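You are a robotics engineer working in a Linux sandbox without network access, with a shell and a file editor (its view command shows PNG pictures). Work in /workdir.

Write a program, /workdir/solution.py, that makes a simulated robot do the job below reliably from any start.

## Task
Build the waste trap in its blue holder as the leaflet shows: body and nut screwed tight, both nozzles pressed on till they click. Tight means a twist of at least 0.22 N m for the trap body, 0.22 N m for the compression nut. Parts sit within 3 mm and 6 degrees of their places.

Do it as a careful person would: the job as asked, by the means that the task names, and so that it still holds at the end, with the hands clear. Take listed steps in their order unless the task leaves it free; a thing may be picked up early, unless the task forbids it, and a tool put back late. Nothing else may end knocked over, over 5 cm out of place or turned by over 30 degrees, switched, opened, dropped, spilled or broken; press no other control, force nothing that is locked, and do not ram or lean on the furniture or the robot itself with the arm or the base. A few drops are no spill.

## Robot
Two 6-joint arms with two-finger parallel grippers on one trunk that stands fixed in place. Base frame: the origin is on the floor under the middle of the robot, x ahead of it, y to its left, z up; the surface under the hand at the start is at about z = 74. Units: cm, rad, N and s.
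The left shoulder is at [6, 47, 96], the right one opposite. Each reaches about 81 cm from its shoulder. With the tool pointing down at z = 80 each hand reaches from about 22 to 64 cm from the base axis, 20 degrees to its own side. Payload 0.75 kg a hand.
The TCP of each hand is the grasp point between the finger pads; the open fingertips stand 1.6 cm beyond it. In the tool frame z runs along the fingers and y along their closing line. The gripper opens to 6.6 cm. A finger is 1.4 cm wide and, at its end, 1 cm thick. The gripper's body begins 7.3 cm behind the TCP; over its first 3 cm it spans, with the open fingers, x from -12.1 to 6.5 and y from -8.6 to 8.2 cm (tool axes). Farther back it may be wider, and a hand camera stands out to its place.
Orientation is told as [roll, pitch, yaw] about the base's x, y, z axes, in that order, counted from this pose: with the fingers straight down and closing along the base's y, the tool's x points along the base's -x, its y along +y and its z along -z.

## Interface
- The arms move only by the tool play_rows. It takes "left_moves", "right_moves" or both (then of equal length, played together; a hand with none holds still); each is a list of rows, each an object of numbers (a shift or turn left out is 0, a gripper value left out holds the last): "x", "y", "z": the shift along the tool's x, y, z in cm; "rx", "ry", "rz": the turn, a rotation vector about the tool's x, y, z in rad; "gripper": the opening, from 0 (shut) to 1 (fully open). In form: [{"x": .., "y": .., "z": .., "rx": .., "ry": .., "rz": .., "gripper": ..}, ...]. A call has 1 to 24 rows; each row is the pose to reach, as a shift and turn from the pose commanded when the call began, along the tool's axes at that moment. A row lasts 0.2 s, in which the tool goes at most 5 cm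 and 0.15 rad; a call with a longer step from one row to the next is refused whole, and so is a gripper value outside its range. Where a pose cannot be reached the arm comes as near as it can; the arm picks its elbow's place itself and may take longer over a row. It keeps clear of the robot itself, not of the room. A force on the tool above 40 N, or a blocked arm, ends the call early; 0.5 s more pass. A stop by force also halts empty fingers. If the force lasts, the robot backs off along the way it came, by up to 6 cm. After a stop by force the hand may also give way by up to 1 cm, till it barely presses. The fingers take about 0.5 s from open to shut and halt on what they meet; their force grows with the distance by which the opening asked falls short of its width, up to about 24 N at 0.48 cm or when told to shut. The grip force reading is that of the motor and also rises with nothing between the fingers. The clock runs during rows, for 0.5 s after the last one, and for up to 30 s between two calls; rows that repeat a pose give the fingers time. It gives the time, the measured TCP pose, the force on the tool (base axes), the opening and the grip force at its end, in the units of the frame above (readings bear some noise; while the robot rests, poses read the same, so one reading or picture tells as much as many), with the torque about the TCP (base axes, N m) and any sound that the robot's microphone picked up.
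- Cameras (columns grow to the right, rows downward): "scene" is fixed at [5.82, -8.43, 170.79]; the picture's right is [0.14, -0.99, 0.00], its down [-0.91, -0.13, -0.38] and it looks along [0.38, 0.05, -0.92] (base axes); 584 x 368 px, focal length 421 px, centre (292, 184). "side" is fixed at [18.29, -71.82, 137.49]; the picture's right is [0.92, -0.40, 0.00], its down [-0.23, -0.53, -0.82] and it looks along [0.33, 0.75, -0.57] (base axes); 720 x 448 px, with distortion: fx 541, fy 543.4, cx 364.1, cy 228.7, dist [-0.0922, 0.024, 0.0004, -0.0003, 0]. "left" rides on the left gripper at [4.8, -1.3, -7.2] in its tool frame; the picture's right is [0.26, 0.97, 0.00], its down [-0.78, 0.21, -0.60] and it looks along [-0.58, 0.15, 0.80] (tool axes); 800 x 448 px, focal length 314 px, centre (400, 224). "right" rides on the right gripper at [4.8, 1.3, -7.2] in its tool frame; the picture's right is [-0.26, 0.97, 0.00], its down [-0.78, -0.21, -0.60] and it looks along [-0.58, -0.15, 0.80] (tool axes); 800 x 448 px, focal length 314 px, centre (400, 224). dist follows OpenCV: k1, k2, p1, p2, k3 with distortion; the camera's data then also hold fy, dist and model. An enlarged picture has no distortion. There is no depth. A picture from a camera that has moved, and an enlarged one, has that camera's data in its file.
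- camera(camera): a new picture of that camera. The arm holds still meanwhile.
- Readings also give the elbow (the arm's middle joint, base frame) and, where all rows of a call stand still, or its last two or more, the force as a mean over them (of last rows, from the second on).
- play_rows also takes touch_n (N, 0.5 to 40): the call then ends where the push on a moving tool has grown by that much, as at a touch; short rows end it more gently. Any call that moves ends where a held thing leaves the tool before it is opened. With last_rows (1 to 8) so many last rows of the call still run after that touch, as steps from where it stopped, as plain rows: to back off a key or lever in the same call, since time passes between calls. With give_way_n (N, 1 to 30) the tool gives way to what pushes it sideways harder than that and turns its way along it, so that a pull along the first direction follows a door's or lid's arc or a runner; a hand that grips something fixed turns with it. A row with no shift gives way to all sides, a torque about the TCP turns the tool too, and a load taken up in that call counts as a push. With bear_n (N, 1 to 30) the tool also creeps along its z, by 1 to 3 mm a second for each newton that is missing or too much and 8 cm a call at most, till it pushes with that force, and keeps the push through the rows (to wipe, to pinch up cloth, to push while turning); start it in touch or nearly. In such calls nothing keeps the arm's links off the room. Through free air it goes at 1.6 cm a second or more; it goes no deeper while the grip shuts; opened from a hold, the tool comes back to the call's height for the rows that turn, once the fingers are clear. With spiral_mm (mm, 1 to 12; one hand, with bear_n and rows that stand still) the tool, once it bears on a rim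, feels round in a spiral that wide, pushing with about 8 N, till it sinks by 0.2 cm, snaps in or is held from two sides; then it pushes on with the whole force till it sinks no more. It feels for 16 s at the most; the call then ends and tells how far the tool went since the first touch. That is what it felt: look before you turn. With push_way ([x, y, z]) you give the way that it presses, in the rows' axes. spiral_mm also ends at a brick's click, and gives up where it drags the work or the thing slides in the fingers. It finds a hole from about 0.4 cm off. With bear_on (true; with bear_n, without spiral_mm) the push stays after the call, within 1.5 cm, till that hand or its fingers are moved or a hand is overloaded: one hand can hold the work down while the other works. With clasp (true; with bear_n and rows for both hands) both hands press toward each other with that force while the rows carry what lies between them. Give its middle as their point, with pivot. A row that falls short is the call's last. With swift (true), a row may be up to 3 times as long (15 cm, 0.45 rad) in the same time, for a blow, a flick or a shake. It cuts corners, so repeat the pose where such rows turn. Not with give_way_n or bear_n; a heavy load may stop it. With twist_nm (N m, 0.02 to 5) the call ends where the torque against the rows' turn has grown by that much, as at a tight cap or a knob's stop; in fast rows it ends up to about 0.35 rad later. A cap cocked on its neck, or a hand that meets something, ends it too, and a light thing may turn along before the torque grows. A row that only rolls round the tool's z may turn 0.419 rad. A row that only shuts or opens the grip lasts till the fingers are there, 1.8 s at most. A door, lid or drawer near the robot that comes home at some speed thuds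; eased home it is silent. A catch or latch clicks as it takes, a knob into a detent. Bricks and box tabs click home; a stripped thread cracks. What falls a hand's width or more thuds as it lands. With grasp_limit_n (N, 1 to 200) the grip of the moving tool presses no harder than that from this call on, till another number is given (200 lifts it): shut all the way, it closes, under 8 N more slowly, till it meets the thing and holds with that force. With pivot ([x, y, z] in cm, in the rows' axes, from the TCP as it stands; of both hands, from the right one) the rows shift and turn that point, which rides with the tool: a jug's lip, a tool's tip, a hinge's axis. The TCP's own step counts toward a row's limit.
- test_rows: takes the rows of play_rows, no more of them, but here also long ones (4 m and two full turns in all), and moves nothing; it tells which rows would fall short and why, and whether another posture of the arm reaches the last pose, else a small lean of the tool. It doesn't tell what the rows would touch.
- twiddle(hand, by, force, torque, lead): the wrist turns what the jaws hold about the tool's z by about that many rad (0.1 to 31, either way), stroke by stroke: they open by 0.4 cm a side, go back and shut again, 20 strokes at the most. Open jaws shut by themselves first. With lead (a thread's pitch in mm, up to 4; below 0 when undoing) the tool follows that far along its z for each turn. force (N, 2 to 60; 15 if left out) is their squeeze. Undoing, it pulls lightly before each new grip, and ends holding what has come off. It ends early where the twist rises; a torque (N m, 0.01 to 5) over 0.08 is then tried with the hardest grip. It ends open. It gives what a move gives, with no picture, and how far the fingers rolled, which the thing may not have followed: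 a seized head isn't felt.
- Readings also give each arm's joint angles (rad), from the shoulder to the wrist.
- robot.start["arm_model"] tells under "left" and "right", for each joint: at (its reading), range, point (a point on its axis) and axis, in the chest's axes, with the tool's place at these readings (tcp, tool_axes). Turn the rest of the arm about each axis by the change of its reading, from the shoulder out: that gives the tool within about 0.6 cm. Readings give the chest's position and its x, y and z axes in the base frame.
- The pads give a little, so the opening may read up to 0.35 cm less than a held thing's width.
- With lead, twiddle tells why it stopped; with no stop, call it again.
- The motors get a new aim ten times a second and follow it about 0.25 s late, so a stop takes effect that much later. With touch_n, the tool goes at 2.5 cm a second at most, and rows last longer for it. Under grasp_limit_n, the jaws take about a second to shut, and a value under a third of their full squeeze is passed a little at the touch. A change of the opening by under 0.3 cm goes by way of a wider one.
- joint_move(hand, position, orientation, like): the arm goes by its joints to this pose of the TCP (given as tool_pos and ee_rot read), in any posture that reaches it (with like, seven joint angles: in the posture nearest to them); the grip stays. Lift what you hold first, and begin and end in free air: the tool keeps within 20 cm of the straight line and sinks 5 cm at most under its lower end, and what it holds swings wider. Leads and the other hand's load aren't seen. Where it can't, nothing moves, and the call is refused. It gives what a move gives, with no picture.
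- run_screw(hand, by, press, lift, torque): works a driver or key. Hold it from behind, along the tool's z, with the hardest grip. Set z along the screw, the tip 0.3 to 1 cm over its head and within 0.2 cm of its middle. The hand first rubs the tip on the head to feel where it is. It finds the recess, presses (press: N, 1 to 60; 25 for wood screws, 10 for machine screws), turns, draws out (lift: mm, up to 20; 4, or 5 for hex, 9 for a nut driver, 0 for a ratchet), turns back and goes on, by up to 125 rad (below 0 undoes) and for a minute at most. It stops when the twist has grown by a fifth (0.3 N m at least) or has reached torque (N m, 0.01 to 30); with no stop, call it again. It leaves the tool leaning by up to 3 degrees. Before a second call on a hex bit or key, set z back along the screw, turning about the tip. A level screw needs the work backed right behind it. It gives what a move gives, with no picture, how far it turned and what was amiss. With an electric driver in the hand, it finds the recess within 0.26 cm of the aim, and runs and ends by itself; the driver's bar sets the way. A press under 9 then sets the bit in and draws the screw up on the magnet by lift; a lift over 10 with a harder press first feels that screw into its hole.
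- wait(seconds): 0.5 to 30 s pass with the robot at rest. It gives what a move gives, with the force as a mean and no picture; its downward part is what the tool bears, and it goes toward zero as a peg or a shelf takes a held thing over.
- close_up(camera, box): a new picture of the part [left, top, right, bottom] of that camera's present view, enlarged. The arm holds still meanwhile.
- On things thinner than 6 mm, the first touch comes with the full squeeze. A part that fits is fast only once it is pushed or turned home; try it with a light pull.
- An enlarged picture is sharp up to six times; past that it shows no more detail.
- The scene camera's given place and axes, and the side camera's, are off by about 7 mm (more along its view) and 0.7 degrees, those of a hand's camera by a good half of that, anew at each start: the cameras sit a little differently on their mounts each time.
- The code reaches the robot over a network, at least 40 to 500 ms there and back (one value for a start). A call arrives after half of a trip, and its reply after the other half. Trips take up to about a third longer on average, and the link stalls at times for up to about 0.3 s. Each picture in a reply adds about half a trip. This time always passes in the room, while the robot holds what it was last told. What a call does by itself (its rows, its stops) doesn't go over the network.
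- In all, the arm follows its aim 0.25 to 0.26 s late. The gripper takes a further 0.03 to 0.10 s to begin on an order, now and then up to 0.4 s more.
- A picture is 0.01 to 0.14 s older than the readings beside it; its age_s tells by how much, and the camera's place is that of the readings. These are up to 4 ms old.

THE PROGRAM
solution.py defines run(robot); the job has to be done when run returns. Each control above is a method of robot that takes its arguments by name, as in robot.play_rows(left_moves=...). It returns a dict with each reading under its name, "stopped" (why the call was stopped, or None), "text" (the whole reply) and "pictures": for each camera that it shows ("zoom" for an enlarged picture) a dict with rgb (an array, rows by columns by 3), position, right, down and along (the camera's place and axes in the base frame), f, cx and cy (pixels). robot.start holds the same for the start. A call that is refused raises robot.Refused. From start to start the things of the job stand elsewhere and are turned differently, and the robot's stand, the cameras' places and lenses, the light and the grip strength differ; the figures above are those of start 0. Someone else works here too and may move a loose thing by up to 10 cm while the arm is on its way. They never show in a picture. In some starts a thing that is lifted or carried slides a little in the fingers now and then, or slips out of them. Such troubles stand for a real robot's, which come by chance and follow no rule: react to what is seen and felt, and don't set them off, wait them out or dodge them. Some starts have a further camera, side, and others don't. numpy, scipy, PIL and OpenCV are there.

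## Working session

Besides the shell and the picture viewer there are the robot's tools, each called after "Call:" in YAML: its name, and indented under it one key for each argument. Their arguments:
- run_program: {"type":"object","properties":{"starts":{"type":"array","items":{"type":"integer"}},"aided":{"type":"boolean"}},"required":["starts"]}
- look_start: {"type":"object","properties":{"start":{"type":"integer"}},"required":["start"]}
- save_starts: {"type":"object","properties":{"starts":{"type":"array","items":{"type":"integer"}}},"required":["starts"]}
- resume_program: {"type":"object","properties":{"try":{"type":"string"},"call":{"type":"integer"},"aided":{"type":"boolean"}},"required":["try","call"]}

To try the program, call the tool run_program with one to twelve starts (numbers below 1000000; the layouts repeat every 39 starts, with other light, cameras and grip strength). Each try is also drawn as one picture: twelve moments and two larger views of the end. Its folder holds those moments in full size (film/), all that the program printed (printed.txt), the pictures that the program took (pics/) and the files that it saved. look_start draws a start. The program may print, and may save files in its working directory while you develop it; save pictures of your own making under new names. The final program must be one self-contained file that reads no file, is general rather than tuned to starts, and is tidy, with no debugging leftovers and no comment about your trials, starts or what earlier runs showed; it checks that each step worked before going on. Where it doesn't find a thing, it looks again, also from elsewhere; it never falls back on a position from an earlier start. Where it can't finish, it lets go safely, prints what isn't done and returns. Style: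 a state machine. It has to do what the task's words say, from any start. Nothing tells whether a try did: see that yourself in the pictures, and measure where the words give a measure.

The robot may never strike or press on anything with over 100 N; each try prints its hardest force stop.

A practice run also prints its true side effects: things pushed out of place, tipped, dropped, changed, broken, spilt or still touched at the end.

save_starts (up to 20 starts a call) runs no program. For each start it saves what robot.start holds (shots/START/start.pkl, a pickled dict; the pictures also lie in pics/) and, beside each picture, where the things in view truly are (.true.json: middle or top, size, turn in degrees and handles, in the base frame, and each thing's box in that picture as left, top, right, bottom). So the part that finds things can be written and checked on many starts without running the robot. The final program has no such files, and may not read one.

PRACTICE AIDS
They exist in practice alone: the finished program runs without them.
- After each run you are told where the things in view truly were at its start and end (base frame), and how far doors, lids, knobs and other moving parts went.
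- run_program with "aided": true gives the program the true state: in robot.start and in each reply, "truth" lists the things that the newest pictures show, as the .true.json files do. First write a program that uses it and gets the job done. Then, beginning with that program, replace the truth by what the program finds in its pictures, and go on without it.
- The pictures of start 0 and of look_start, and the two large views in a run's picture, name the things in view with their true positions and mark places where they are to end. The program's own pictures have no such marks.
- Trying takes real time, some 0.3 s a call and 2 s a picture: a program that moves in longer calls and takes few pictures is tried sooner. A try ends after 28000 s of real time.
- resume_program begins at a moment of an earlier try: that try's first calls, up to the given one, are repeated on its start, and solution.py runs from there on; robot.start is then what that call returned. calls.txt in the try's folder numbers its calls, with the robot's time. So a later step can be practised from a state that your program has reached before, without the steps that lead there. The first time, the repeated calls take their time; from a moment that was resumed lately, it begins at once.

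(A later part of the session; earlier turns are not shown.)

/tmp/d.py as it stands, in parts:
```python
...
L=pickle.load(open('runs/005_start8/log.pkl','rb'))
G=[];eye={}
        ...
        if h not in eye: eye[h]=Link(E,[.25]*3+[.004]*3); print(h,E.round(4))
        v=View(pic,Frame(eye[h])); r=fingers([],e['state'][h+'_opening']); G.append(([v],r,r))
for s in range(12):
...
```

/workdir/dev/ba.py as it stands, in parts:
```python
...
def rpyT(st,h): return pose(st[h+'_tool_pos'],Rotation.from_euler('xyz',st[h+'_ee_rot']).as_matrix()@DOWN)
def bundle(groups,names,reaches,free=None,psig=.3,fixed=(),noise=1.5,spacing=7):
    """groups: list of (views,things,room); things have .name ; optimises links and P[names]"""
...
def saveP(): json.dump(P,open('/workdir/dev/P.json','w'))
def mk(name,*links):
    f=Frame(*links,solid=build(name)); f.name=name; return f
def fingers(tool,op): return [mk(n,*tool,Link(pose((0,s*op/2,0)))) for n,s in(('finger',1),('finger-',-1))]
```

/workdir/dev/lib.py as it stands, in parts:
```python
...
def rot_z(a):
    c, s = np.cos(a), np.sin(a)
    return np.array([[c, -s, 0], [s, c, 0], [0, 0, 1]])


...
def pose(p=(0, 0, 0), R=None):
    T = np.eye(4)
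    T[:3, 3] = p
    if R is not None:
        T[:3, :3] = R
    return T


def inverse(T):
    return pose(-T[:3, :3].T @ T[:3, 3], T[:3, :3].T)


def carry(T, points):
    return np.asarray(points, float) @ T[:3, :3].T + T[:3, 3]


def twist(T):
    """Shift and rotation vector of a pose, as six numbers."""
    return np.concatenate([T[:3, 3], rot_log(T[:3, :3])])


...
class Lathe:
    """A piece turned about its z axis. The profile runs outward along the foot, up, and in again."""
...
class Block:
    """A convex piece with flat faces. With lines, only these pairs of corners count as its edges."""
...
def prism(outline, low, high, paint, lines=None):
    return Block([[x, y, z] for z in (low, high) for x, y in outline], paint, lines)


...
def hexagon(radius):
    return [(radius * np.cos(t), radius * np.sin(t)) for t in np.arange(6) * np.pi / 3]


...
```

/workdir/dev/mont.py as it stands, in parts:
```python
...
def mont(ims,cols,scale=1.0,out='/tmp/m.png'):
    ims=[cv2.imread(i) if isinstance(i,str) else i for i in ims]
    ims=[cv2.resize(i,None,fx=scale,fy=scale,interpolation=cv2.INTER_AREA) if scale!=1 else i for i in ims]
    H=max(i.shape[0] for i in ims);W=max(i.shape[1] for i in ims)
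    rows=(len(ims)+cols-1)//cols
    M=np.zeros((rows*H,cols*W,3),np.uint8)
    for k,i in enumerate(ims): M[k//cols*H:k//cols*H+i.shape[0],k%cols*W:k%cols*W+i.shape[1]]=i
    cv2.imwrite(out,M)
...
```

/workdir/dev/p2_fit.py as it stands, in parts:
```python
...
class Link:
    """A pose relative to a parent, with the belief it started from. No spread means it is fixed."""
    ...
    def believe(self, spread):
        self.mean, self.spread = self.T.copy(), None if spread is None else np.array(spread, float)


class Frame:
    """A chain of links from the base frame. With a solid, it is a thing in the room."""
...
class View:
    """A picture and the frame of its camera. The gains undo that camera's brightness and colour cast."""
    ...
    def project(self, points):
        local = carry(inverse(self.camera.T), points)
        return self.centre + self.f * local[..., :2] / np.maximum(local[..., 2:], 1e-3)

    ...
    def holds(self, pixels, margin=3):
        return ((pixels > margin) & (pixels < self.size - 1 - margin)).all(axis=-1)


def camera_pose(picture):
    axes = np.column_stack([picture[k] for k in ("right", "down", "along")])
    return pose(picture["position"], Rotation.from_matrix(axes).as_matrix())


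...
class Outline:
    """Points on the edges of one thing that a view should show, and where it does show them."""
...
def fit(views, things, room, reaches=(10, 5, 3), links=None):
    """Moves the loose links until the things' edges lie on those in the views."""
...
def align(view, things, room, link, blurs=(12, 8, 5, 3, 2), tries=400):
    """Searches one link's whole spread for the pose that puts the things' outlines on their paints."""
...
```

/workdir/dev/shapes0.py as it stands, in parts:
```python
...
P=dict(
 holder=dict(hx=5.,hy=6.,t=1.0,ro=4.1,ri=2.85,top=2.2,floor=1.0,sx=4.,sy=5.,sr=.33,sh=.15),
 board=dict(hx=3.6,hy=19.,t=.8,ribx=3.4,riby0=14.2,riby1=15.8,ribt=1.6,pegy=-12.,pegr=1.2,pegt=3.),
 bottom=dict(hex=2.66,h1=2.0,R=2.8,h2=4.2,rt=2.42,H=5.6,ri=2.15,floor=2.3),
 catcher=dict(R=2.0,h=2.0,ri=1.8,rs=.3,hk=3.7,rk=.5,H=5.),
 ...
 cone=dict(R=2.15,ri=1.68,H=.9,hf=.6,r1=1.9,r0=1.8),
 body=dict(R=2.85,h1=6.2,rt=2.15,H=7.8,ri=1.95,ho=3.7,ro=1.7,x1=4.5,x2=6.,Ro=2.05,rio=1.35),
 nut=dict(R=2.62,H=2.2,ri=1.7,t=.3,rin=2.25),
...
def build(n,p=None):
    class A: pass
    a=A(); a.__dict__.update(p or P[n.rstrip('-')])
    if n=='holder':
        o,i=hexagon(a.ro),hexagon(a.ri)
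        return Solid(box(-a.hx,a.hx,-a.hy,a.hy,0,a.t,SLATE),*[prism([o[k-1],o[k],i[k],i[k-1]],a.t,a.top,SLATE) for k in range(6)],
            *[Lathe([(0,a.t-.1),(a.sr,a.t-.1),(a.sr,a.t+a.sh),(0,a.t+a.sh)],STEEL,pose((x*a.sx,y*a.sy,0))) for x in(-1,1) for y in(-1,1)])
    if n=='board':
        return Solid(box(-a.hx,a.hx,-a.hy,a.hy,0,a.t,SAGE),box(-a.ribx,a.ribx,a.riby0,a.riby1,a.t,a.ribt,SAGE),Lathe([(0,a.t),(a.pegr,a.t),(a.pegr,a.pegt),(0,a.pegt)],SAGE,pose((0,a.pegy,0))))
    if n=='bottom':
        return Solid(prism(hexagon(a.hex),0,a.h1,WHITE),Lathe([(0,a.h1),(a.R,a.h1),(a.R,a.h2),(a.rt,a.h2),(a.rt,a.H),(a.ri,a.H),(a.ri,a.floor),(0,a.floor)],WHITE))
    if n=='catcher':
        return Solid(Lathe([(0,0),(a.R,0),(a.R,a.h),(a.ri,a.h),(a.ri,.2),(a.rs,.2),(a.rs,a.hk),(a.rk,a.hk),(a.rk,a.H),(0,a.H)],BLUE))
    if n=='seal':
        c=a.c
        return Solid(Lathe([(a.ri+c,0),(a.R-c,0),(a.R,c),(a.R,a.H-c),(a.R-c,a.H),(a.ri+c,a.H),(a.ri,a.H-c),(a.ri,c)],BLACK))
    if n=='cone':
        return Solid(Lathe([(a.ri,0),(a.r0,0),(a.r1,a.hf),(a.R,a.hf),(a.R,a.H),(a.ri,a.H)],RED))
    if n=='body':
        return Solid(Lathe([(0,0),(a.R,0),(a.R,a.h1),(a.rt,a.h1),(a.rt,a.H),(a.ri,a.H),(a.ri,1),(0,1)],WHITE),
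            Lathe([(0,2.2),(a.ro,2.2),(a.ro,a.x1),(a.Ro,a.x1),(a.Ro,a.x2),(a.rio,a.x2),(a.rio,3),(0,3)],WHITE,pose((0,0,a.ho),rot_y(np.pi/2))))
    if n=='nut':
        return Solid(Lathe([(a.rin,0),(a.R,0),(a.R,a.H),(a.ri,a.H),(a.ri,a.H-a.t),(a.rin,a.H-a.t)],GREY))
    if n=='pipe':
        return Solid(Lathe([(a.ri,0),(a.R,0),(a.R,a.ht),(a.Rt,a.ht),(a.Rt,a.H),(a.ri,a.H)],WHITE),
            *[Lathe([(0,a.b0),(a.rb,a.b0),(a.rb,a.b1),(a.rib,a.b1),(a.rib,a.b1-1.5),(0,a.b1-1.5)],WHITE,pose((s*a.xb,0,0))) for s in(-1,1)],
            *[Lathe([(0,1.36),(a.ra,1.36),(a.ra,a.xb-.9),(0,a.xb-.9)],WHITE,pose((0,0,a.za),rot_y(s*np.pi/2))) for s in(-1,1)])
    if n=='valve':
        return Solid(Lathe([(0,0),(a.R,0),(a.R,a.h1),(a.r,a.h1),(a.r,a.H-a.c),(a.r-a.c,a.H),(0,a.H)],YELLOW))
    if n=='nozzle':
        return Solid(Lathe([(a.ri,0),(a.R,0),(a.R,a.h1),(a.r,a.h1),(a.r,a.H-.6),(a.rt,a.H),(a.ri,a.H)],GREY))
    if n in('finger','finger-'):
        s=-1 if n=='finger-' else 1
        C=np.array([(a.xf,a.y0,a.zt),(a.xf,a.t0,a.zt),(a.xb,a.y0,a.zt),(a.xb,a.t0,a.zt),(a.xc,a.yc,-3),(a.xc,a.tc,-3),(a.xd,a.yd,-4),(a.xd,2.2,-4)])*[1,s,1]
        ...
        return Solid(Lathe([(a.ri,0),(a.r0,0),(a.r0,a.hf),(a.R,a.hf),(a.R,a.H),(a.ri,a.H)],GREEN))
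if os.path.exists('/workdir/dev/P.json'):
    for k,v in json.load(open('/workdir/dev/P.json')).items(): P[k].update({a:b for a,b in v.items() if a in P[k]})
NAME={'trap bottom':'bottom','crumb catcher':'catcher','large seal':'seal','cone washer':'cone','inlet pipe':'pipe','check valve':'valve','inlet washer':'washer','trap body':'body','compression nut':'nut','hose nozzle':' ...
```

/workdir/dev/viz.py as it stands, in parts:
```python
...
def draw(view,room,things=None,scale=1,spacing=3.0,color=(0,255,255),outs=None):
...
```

View /tmp/m.png

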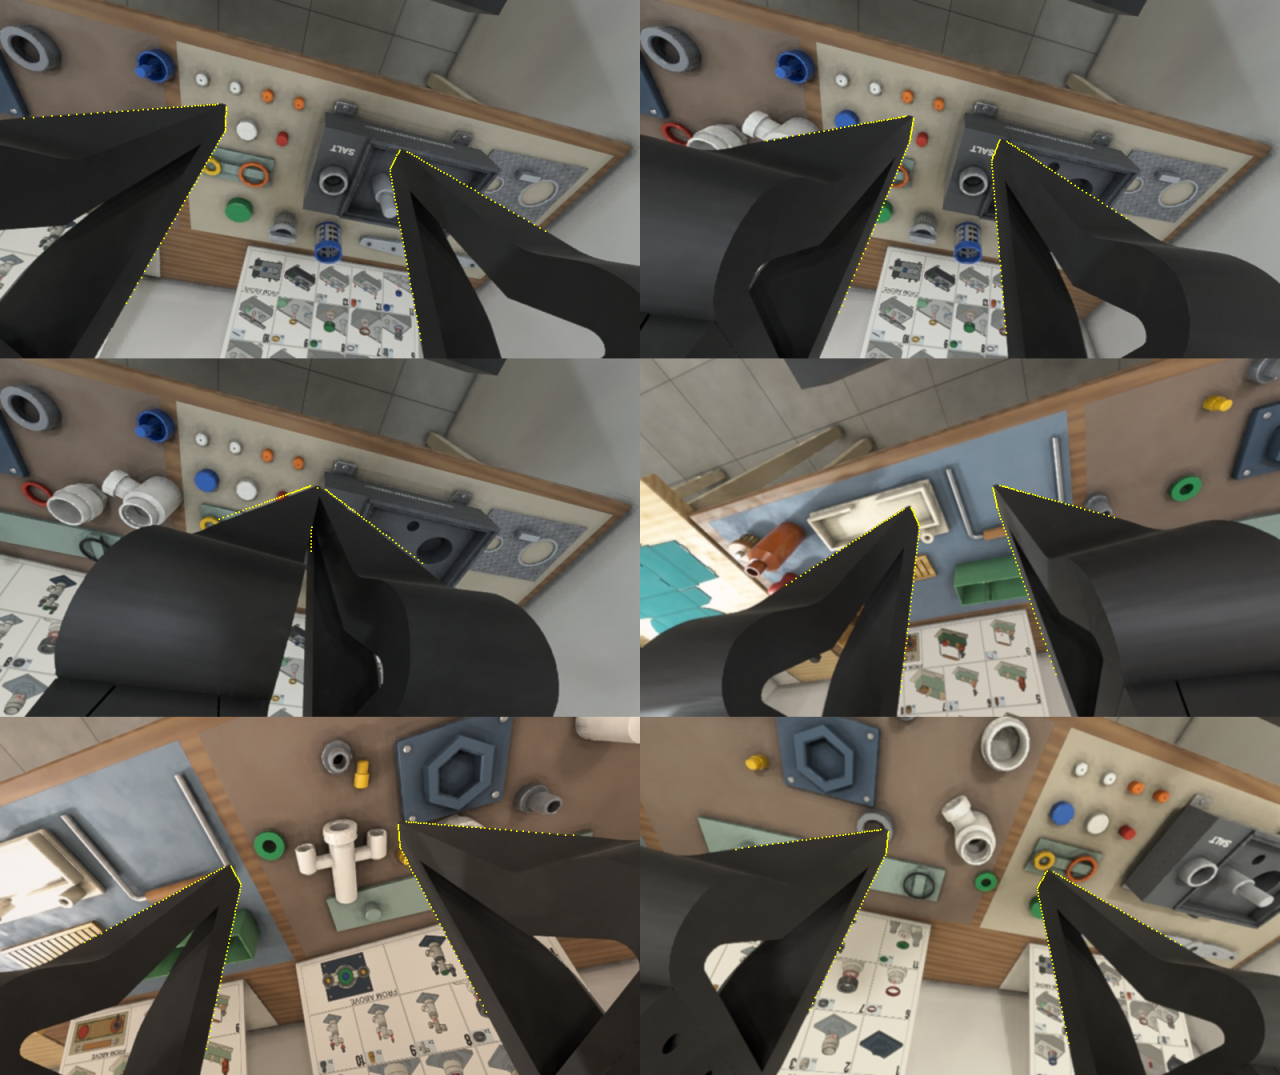

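```bash
cd /workdir; python3 - <<'EOF'
s=open('dev/ba.py').read()
s=s.replace("def fingers(tool,op): return [mk(n,*tool,Link(pose((0,s*op/2,0)))) for","def fingers(tool,op,sp=None): return [mk(n,*tool,Link(pose((0,s*op/2,0)),sp)) for")
open('dev/ba.py','w').write(s)
s=open('/tmp/d.py').read().replace("e['state'][h+'_opening'])","e['state'][h+'_opening'],[1e-3,.1,1e-3,1e-4,1e-4,1e-4])")
s+="""
for vs,ts,r in G[:12]: print([ (f.links[-1].mean[1,3].round(2), twist(inverse(f.links[-1].mean)@f.links[-1].T)[1].round(3)) for f in r])
print(twist(inverse(eye['left'].mean)@eye['left'].T),twist(inverse(eye['right'].mean)@eye['right'].T))
for i,e in enumerate(L['log']):
    if e['tag'] in('fingers','wide'):
        h=e['args']['camera']; pic=e['reply']['pictures'][h]
        E=inverse(rpyT(e['state'],h))@camera_pose(pic); print(h,E[:3,3].round(2),end='; ')
"""
open('/tmp/d.py','w').write(s)
EOF
python3 /tmp/d.py | tail -19 | sed 's/np.float64//g'
```

```text
reach 2 rms 0.19
finger xf=0.871(±0.05) xb=-0.108(±0.05) y0=-0.042(±0.02) t0=0.161(±0.03) xc=1.784(±0.05) tc=2.183(±0.03) yc=0.400(±0.30) xd=-2.108(±0.06) yd=0.507(±0.02)
[ 0.063 -0.022  0.035  0.    -0.    -0.001] [0.198 0.21  0.485 0.001 0.002 0.004]
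[ 4.87188174 -1.2361737  -7.30563078] [0.26757196 0.21799339 0.39129361] [ 4.80473059 -1.27813483 -7.14088751] [0.10164322 0.09823181 0.02442726]
[ 4.76423205  1.31749777 -7.08516961] [0.31176484 0.24661846 0.37611738] [ 4.84139311  1.29012116 -7.29425323] [0.03055391 0.05196833 0.01164999]
[((3.3), (0.007)), ((-3.3), (-0.011))]
[((2.49), (0.03)), ((-2.49), (-0.033))]
[((1.64), (0.031)), ((-1.64), (-0.035))]
[((0.86), (0.027)), ((-0.86), (-0.029))]
[((0.01), (-0.099)), ((-0.01), (0.084))]
[((3.3), (0.007)), ((-3.3), (-0.012))]
[((3.32), (-0.027)), ((-3.32), (-0.009))]
[((2.5), (0.002)), ((-2.5), (-0.036))]
[((1.64), (0.168)), ((-1.64), (-0.049))]
[((0.84), (0.025)), ((-0.84), (-0.06))]
[((0.0), (-0.094)), ((-0.0), (0.073))]
[((3.3), (-0.02)), ((-3.3), (-0.016))]
[ 0.16418127 -0.01854023  0.29125817  0.00058683  0.00178915 -0.00587975] [ 0.21607413 -0.371988    0.08321033  0.0030417  -0.00432436 -0.00068579]
left [ 4.86 -1.15 -7.13]; left [ 4.85 -1.14 -7.14]; left [ 4.87 -1.15 -7.13]; left [ 4.88 -1.14 -7.14]; left [ 4.88 -1.14 -7.14]; left [ 4.88 -1.14 -7.14]; right [ 4.87  1.23 -7.31]; right [ 4.86  1.24 -7.29]; right [ 4.88  1.21 -7.31]; right [ 4.87  1.23 -7.3 ]; right [ 4.88  1.23 -7.28]; right [ 4.88  1.22 -7.29]; right [ 4.87  1.29 -7.31]; right [ 4.85  1.23 -7.32]; right [ 4.87  1.24 -7.31]; right [ 4.92  1.29 -7.28]; right [ 4.86  1.33 -7.28]; right [ 4.83  1.22 -7.31]; right [ 4.78  1.23 -7.27]; right [ 4.85  1.28 -7.31]; left [ 4.99 -1.21 -7.16]; left [ 4.95 -1.18 -7.2 ]; left [ 4.96 -1.19 -7.17]; left [ 4.96 -1.22 -7.14]; left [ 5.01 -1.36 -7.11]; left [ 4.76 -1.15 -7.15]; left [ 4.67 -1.23 -7.12]; left [ 4.99 -1.22 -7.25]; 
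```

```bash
cd /workdir; cat >> dev/ba.py <<'EOF'
def truth_room(T,sxy=.04):
    room=[]
    for t in T:
        n=NAME.get(t['name'])
        if not n: continue
        c=np.array(t['centre']); yaw=np.radians(t['yaw'])
        if n=='board': yaw+=np.pi/2
        R=rot_z(yaw); p=np.array([c[0],c[1],t['foot_top_z'][0]])
        if n=='body': p-=R@[1.55,0,0]
        room.append(mk(n,Link(pose(p,R),[sxy,sxy,.002 if n!='seal' else .05,1e-4,1e-4,.02])))
    return room
def all_truth(L):
    T={}
    for r in [L['start']]+[e['reply'] for e in L['log']]:
        for t in r.get('truth',[]): T[t['name'],tuple(t['centre'])]=t
    return list(T.values())
EYE={h:pose([4.82,-1.28*s,-7.2],Rotation.from_matrix([[.256*s,-.775,-.578],[.9667,.2055*s,.1527*s],[0,-.5977,.8017]]).as_matrix()) for h,s in(('left',1),('right',-1))}
def eye_cal(start,h):
    l=Link(EYE[h],[.3,.3,.4]+[.004]*3); v=View(start['pictures'][h],Frame(l)); r=fingers([],6.62)
    align(v,r,r,l); fit([v],r,r,(8,4,2)); l.believe([.02]*3+[.002]*3); return l
EOF
cat > /tmp/e.py <<'EOF'
import sys,pickle,time; sys.path.insert(0,'/workdir/dev')
from ba import *; from mont import mont; from viz import draw
L=pickle.load(open('runs/005_start8/log.pkl','rb')); L4=pickle.load(open('runs/004_start8/log.pkl','rb'))
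room=truth_room(all_truth(L)+[t for t in all_truth(L4) if t['name']=='parts board' and not any(u['name']=='parts board' for u in all_truth(L))])
room.append(mk('holder',Link(pose((42,-3.6,74)),[1,1,.002,1e-4,1e-4,.05])))
eye={h:eye_cal(L['start'],h) for h in('left','right')}
G=[];shots=[]
for cam in('scene','side'):
    pics=[e['reply']['pictures']['zoom'] for e in L4['log'] if e['tag'].startswith(cam+':')]
    l=Link(camera_pose(pics[0]),[.7]*3+[.012]*3)
    vs=[View(p,Frame(l)) for p in pics]
    if cam=='scene':
        v=View([e['reply']['pictures']['zoom'] for e in L['log'] if e['tag']=='scene:all'][0],Frame(l)); align(v,room[:-1],room,l); fit([v],room[:-1],room,links=[l])
        align(v,room[-1:],room,room[-1].links[0]); fit([v],room[-1:],room,links=room[-1].links); print(twist(room[-1].T))
    else: align(vs[12],room,room,l); fit(vs,room,room,links=[l])
    G.append((vs,room,room))
for i,e in enumerate(L['log']):
    if e['tag']=='wide':
        h=e['args']['camera']; l=Link(rpyT(e['state'],h),[.6]*3+[.05]*3); cam=Frame(l,eye[h])
        v=View(e['reply']['pictures'][h],cam); r=room+fingers([l],6.62)
        t=time.time(); align(v,room,r,l); t1=time.time(); fit([v],room,r,links=[l])
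        d=twist(inverse(l.mean)@l.T); print(i,h,d[:3].round(2),np.degrees(d[3:]).round(2),round(t1-t,2),round(time.time()-t1,2))
        G.append(([v],room,r)); shots.append((h,e['state'],l))
    if e['tag'].startswith('z:'): G[-1][0].append(View(e['reply']['pictures']['zoom'],cam))
for vs,_,_ in G:
    for v in vs: v.maps={}; v.shade=None
pickle.dump((G,shots,room,eye),open('/tmp/G.pkl','wb'))
mont([draw(G[k][0][0],G[k][2]) for k in (2,4,6,11,13,16)],2)
EOF
python3 /tmp/e.py
```

```text
[ 4.15697260e+01 -3.99850590e+00  7.39999971e+01  3.10185819e-08
  4.57860334e-08 -1.30897057e-03]
48 right [ 0.18 -0.12  0.22] [1.01 1.71 0.66] 1.51 0.5
54 right [ 0.07 -0.28  0.17] [1.6  1.27 0.99] 1.11 0.44
60 right [-0.06 -0.26  0.  ] [2.23 1.67 1.94] 1.2 0.46
65 right [ 0.07 -0.32  0.03] [2.39 1.3  1.84] 1.39 0.53
71 right [ 0.34 -0.13  0.08] [-0.12  2.42  1.43] 1.29 0.47
77 right [-0.31 -0.03  0.01] [ 1.87 -2.17  2.01] 1.17 0.38
82 right [-0.21  0.06 -0.01] [-0.74 -2.58  1.69] 0.74 0.28
88 right [-0.13 -0.26  0.23] [1.52 0.26 0.35] 1.73 0.63
95 left [ 0.1   0.07 -0.02] [-0.24  0.95  0.98] 1.59 0.53
101 left [-0.01  0.17  0.07] [0.16 0.98 1.28] 1.54 0.55
107 left [ 0.07  0.16 -0.  ] [0.25 1.11 1.46] 1.3 0.54
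113 left [0.18 0.23 0.05] [0.32 0.93 1.46] 1.6 0.59
119 left [ 0.2   0.05 -0.05] [1.26 0.29 1.38] 1.83 0.59
125 left [-0.01  0.03  0.02] [-1.11 -0.03  1.15] 1.14 0.36
131 left [-0.19 -0.24 -0.06] [-1.38 -0.3   0.59] 0.49 0.18
135 left [-0.03  0.37  0.16] [-1.18  0.52  0.97] 1.45 0.47
```

View /tmp/m.png

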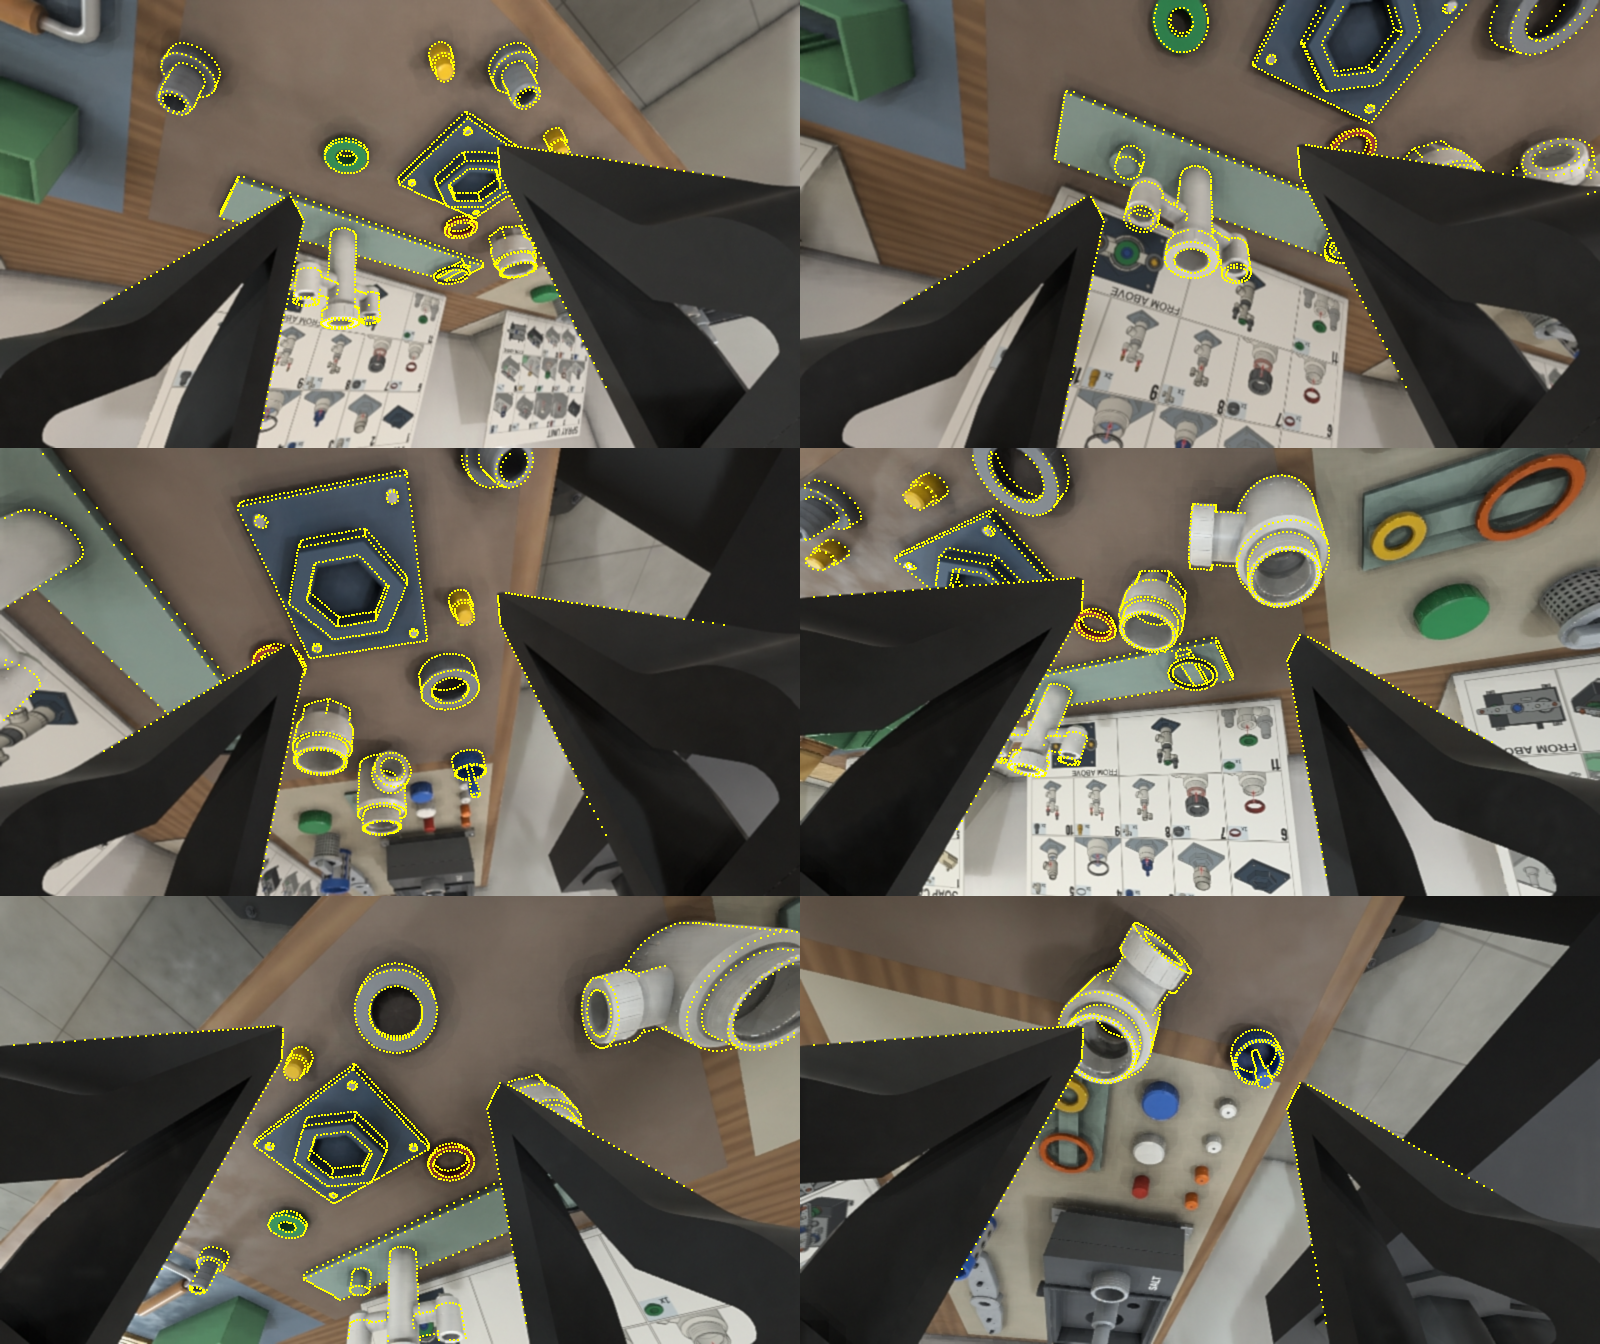

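```bash
cd /workdir; cat > /tmp/f.py <<'EOF'
import sys,pickle,time; sys.path.insert(0,'/workdir/dev')
from ba import *; from mont import mont; from viz import draw
G,shots,room,eye=pickle.load(open('/tmp/G.pkl','rb'))
names=[n for n in P if n!='finger']
fixed=[('holder','floor')]+[(n,'H') for n in names]
t=time.time()
bundle(G,names,(6,4,3,2.5,2),fixed=fixed,spacing=10)
print(time.time()-t); saveP()
pickle.dump((G,shots,room,eye),open('/tmp/G.pkl','wb'))
print(twist(room[-1].T).round(3))
EOF
python3 /tmp/f.py; cat > /tmp/g.py <<'EOF'
import sys,pickle,time; sys.path.insert(0,'/workdir/dev')
from ba import *; from mont import mont; from viz import draw
G,shots,room,eye=pickle.load(open('/tmp/G.pkl','rb'))
for t in room: t.solid=build(t.name)
ims=[]
for n in sys.argv[2:]:
    c=[]
    for vs,ts,r in G:
        best=None
        for v in vs:
            for t in room:
                if t.name==n:
                    px=v.project(carry(t.T,t.solid.corners))
                    if v.holds(px,-10).all():
                        k=len(Outline(v,t,r))
                        if best is None or k>best[0]: best=(k,v,t,r,px)
        if best: c.append(best)
    for k,v,t,r,px in sorted(c,key=lambda a:-a[0])[:int(sys.argv[1])]:
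        lo,hi=px.min(0),px.max(0); m=(lo+hi)/2; h=(hi-lo).max()/2+8; s=470/(2*h)
        A=np.array([[s,0,s*(h-m[0])],[0,s,s*(h-m[1])]])
        im=cv2.warpAffine(np.clip(v.rgb[:,:,::-1]*1.3,0,255).astype(np.uint8),A,(470,470),flags=cv2.INTER_CUBIC)
        for p in Outline(v,t,r,9/s).pixels: cv2.circle(im,tuple((A@[*p,1]).round().astype(int)),1,(255,0,255),-1)
        ims.append(im[::-1,::-1])
mont(ims,4)
EOF
python3 /tmp/g.py 4 bottom body pipe holder
```

```text
reach 6 rms 0.63
reach 4 rms 0.52
reach 3 rms 0.46
reach 2.5 rms 0.45
reach 2 rms 0.42
holder hx=4.967 hy=5.959 t=1.179 ro=3.919 ri=2.603 top=2.648 sx=4.006 sy=5.009 sr=0.300 sh=0.257
board hx=3.592 hy=19.002 t=0.740 ribx=3.419(±0.02) riby0=14.153(±0.02) riby1=15.918(±0.02) ribt=1.578(±0.02) pegy=-12.509(±0.02) pegr=1.217 pegt=2.793(±0.02)
bottom hex=2.494 h1=2.057 R=2.821 h2=4.076 rt=2.438 ri=2.111 floor=2.465(±0.03)
catcher R=1.971 h=2.286 ri=1.735 rs=0.356 hk=3.785(±0.02) rk=0.648
seal R=2.880 ri=2.516 c=0.054
cone R=2.146 ri=1.685 hf=0.456 r1=1.900(±0.30) r0=1.680(±0.03)
body R=2.903 h1=5.781 rt=2.205 ri=1.896 ho=3.495 ro=1.601 x1=4.521 x2=5.994 Ro=1.950 rio=1.328
nut R=2.646 ri=1.633 t=0.053 rin=2.339
pipe R=1.603 Rt=2.100 ht=10.040(±0.03) ri=1.284(±0.02) xb=4.814 rb=1.252 b0=6.392(±0.02) b1=9.801(±0.02) rib=0.978(±0.02) za=7.921(±0.07) ra=0.888(±0.03)
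valve R=0.798 h1=1.537 r=0.597 c=0.123
nozzle R=1.621 h1=1.304 r=1.050 ri=0.676 rt=0.900
washer R=1.994 hf=0.735 r0=0.945(±0.04) ri=0.949
116.54967713356018
[41.511 -4.017 74.001  0.     0.     0.   ]
```

View /tmp/m.png

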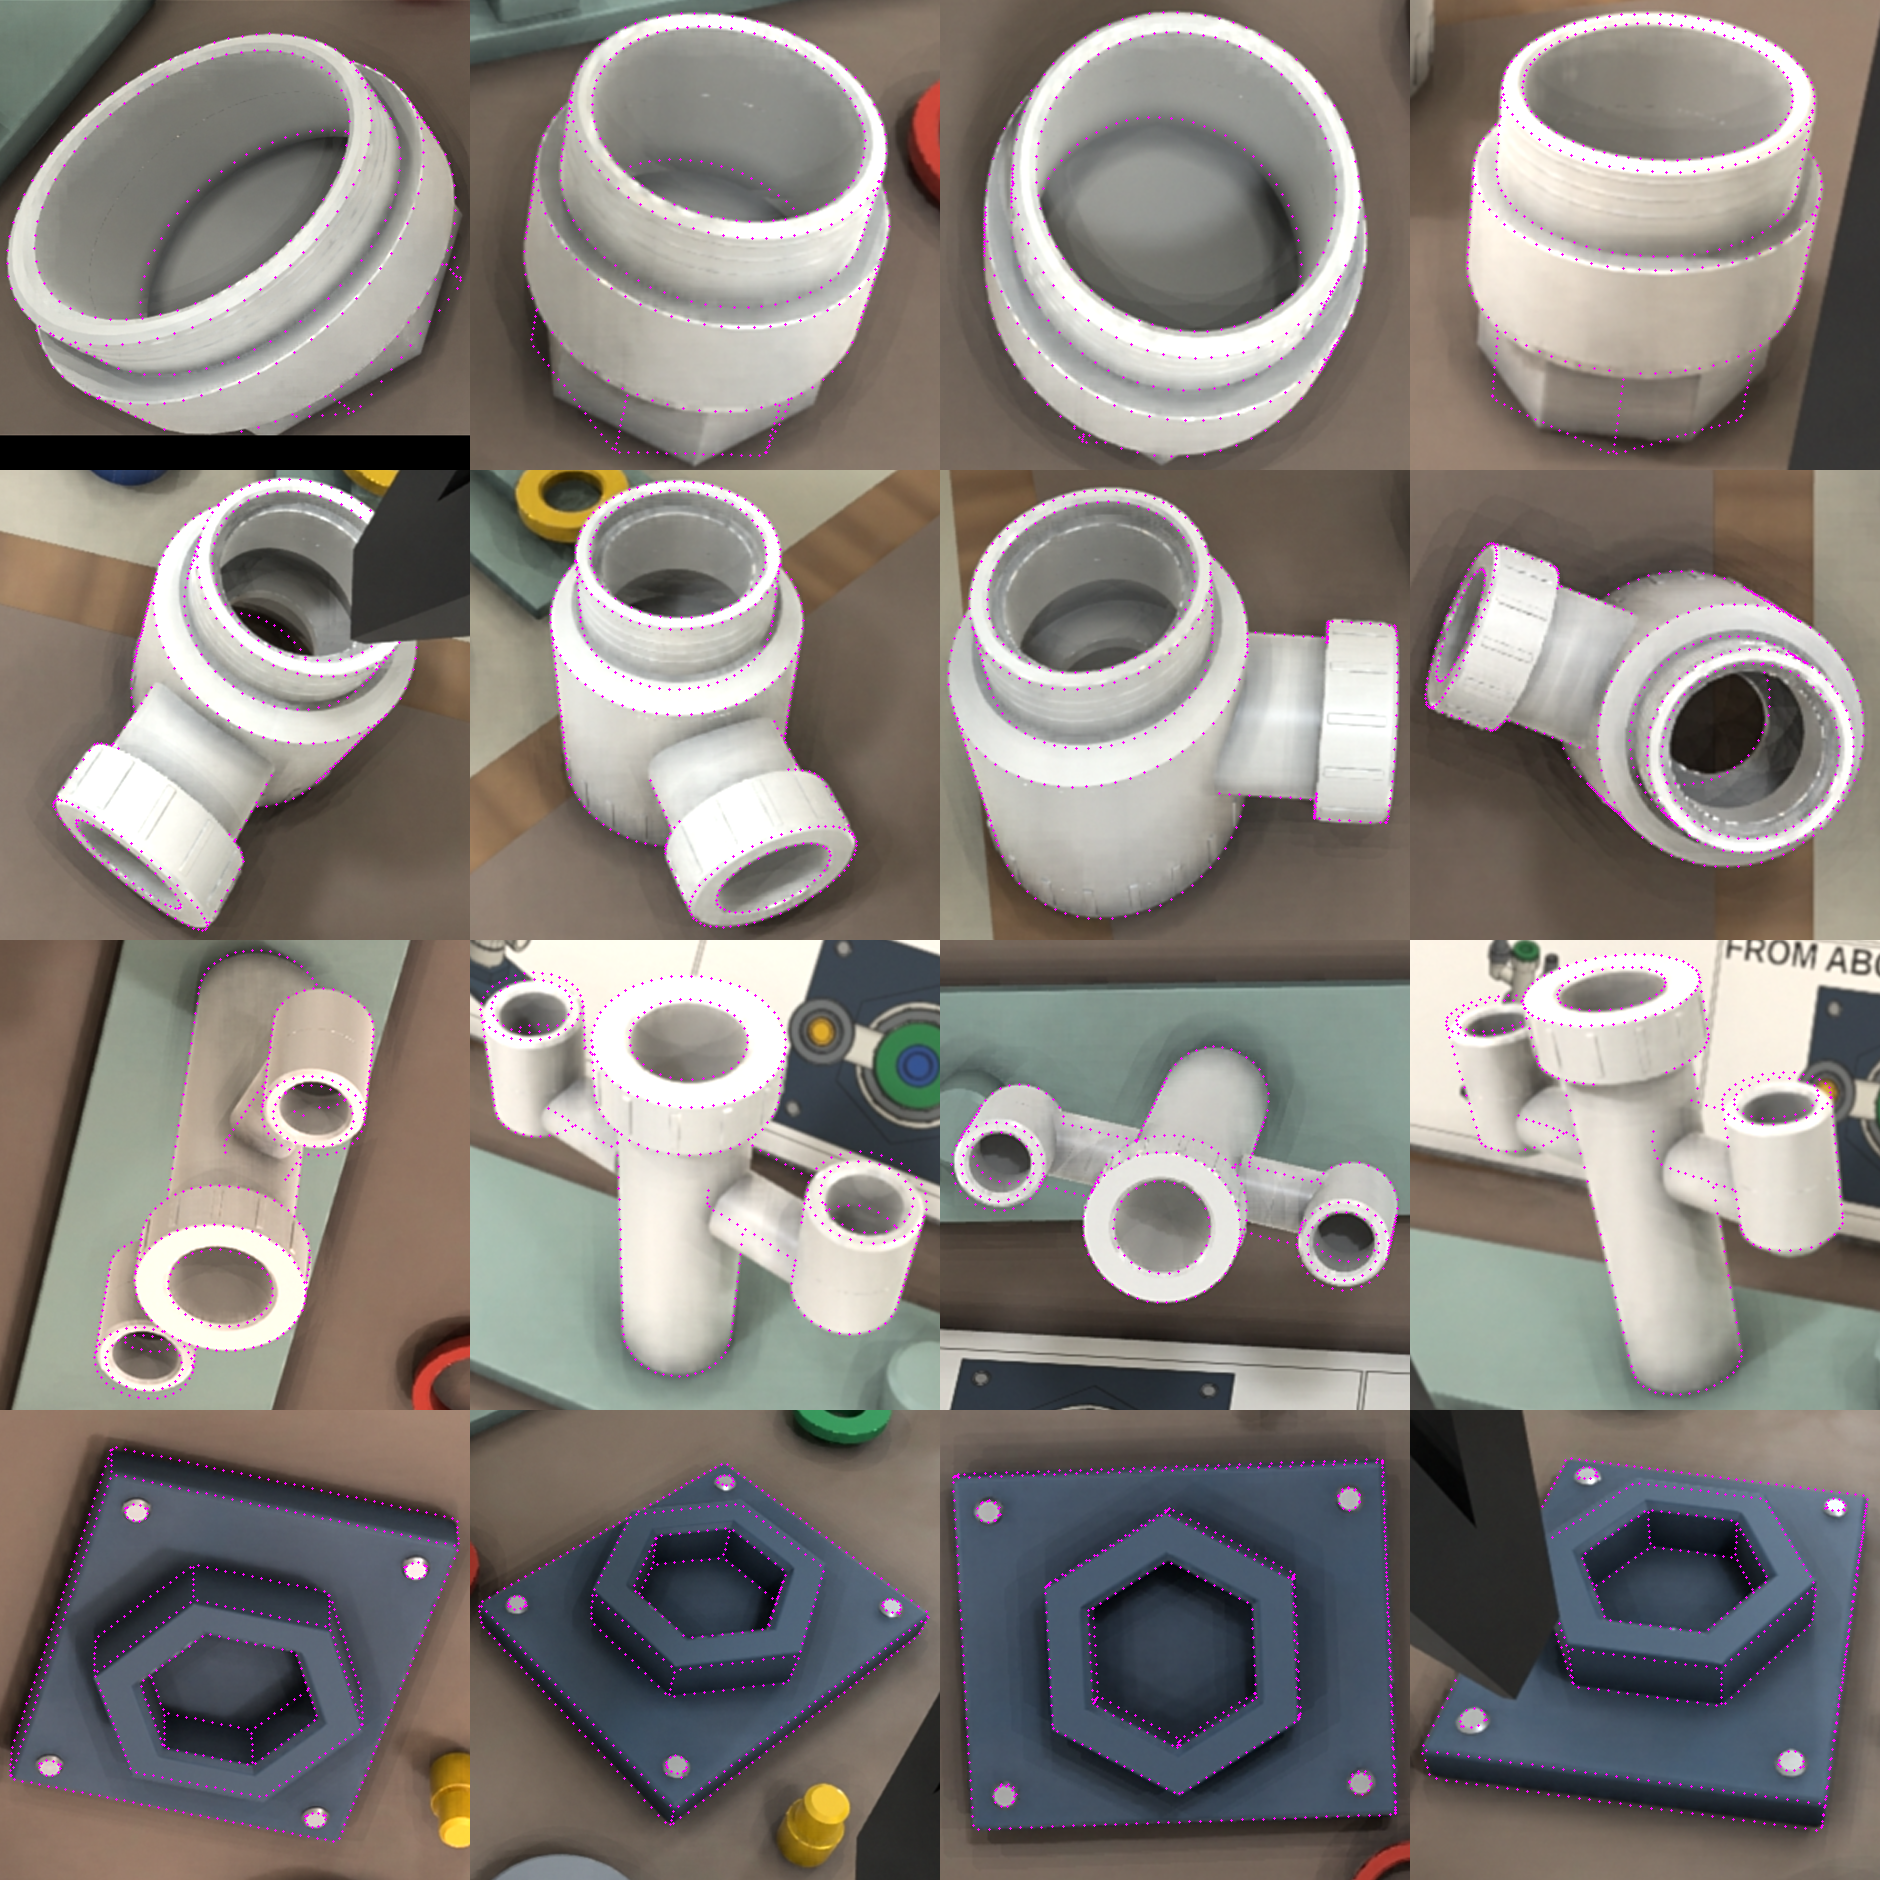

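```bash
cd /workdir; python3 - <<'EOF'
import json
s=open('dev/shapes0.py').read()
s=s.replace("o,i=hexagon(a.ro),hexagon(a.ri)","pr=[(a.ro,a.t),(a.ro,a.top),(a.rc,a.top),(a.ri,a.zc),(a.ri,a.t)]")
s=s.replace("prism([o[k-1],o[k],i[k],i[k-1]],a.t,a.top,SLATE)","Block([(*hexagon(r)[j],z) for r,z in pr for j in(k-1,k)],SLATE)")
s=s.replace("floor=1.0,sx","rc=2.9,zc=2.55,sx").replace("prism(hexagon(a.hex),0,a.h1,WHITE)","prism(np.array(hexagon(a.hex))[:,::-1],0,a.h1,WHITE)")
s=s.replace("(a.rt,a.H),(a.ri,a.H),(a.ri,1),(0,1)]","(a.rt,a.H),(a.ri,a.H),(a.rp,a.zp),(a.rp,a.zq),(2.45,a.zq),(2.45,0)]").replace("Lathe([(0,0),(a.R,0),(a.R,a.h1),(a.rt","Lathe([(a.R,0),(a.R,a.h1),(a.rt").replace("rio=1.35)","rio=1.35,rp=1.7,zp=7.3,zq=5.3)")
s=s.replace("(0,2.2),(a.ro,2.2)","(0,2.46),(a.ro,2.46)")
s=s.replace("(a.rt,a.h2),(a.rt,a.H),(a.ri,a.H),(a.ri,a.floor)","(a.rt,a.h2),(a.rt,a.hc),(a.rc,a.H),(a.ri,a.H),(a.ri,a.floor)").replace("floor=2.3)","floor=2.3,hc=5.5,rc=2.34)")
s=s.replace("(a.rb,a.b1),(a.rib,a.b1),(a.rib,a.b1-1.5),(0,a.b1-1.5)","(a.rb,a.bc),(a.rbc,a.b1),(a.rib,a.b1),(a.rib,a.bf),(0,a.bf)").replace("za=8.,","za=8.,bc=9.5,rbc=1.15,bf=7.9,")
open('dev/shapes0.py','w').write(s)
P=json.load(open('dev/P.json'))
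P['holder'].update(top=2.8,t=1.2,sr=.35,sh=.2,ri=2.65); P['bottom'].update(hex=2.54,h1=2.0); P['pipe'].update(b1=9.6,za=7.4,rib=.88,ra=.8)
P['washer'].update(r0=1.2); P['cone'].update(r0=1.8); P['nut'].update(t=.3); P['board'].update(pegt=3.)
json.dump(P,open('dev/P.json','w'))
EOF
sed -i 's/(6,4,3,2.5,2)/(5,3,2.5,2)/' /tmp/f.py; python3 /tmp/f.py; python3 /tmp/g.py 2 catcher seal cone nut valve nozzle washer pipe
```

```text
reach 5 rms 0.54
reach 3 rms 0.43
reach 2.5 rms 0.42
reach 2 rms 0.41
holder hx=4.965 hy=5.949 t=1.171 ro=3.923 ri=2.610 top=2.819 rc=2.804 zc=2.645 sx=4.005 sy=5.007 sr=0.300 sh=0.251
board hx=3.591 hy=19.001 t=0.735 ribx=3.413(±0.02) riby0=14.148(±0.02) riby1=15.914(±0.02) ribt=1.565(±0.02) pegy=-12.508(±0.02) pegr=1.217 pegt=2.791(±0.02)
bottom hex=2.439 h1=2.021 R=2.821 h2=4.059 rt=2.446 ri=2.107 floor=2.482(±0.03) hc=5.553 rc=2.399
catcher R=1.968 h=2.282 ri=1.734 rs=0.355 hk=3.777(±0.02) rk=0.647
seal R=2.880 ri=2.515 c=0.055
cone R=2.145 ri=1.687 hf=0.445 r1=1.900(±0.30) r0=1.689(±0.03)
body R=2.902 h1=5.767 rt=2.204 ri=1.889 ho=3.476 ro=1.601 x1=4.518 x2=5.991 Ro=1.947 rio=1.332 rp=1.644 zp=7.353(±0.05) zq=5.529(±0.03)
nut R=2.643 ri=1.640 t=0.282 rin=2.467(±0.02)
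pipe R=1.603 Rt=2.100 ht=10.033(±0.03) ri=1.282(±0.02) xb=4.809 rb=1.256 b0=6.391(±0.02) b1=9.512 rib=0.836 za=7.005(±0.02) bc=9.490(±0.29) rbc=1.253 bf=8.019(±0.08) ra=0.910
valve R=0.802 h1=1.473 r=0.596 c=0.124
nozzle R=1.621 h1=1.303 r=1.050 ri=0.676 rt=0.900
washer R=1.993 hf=0.732 r0=0.944(±0.04) ri=0.949
114.94049096107483
[41.509 -4.016 74.001  0.     0.     0.   ]
```

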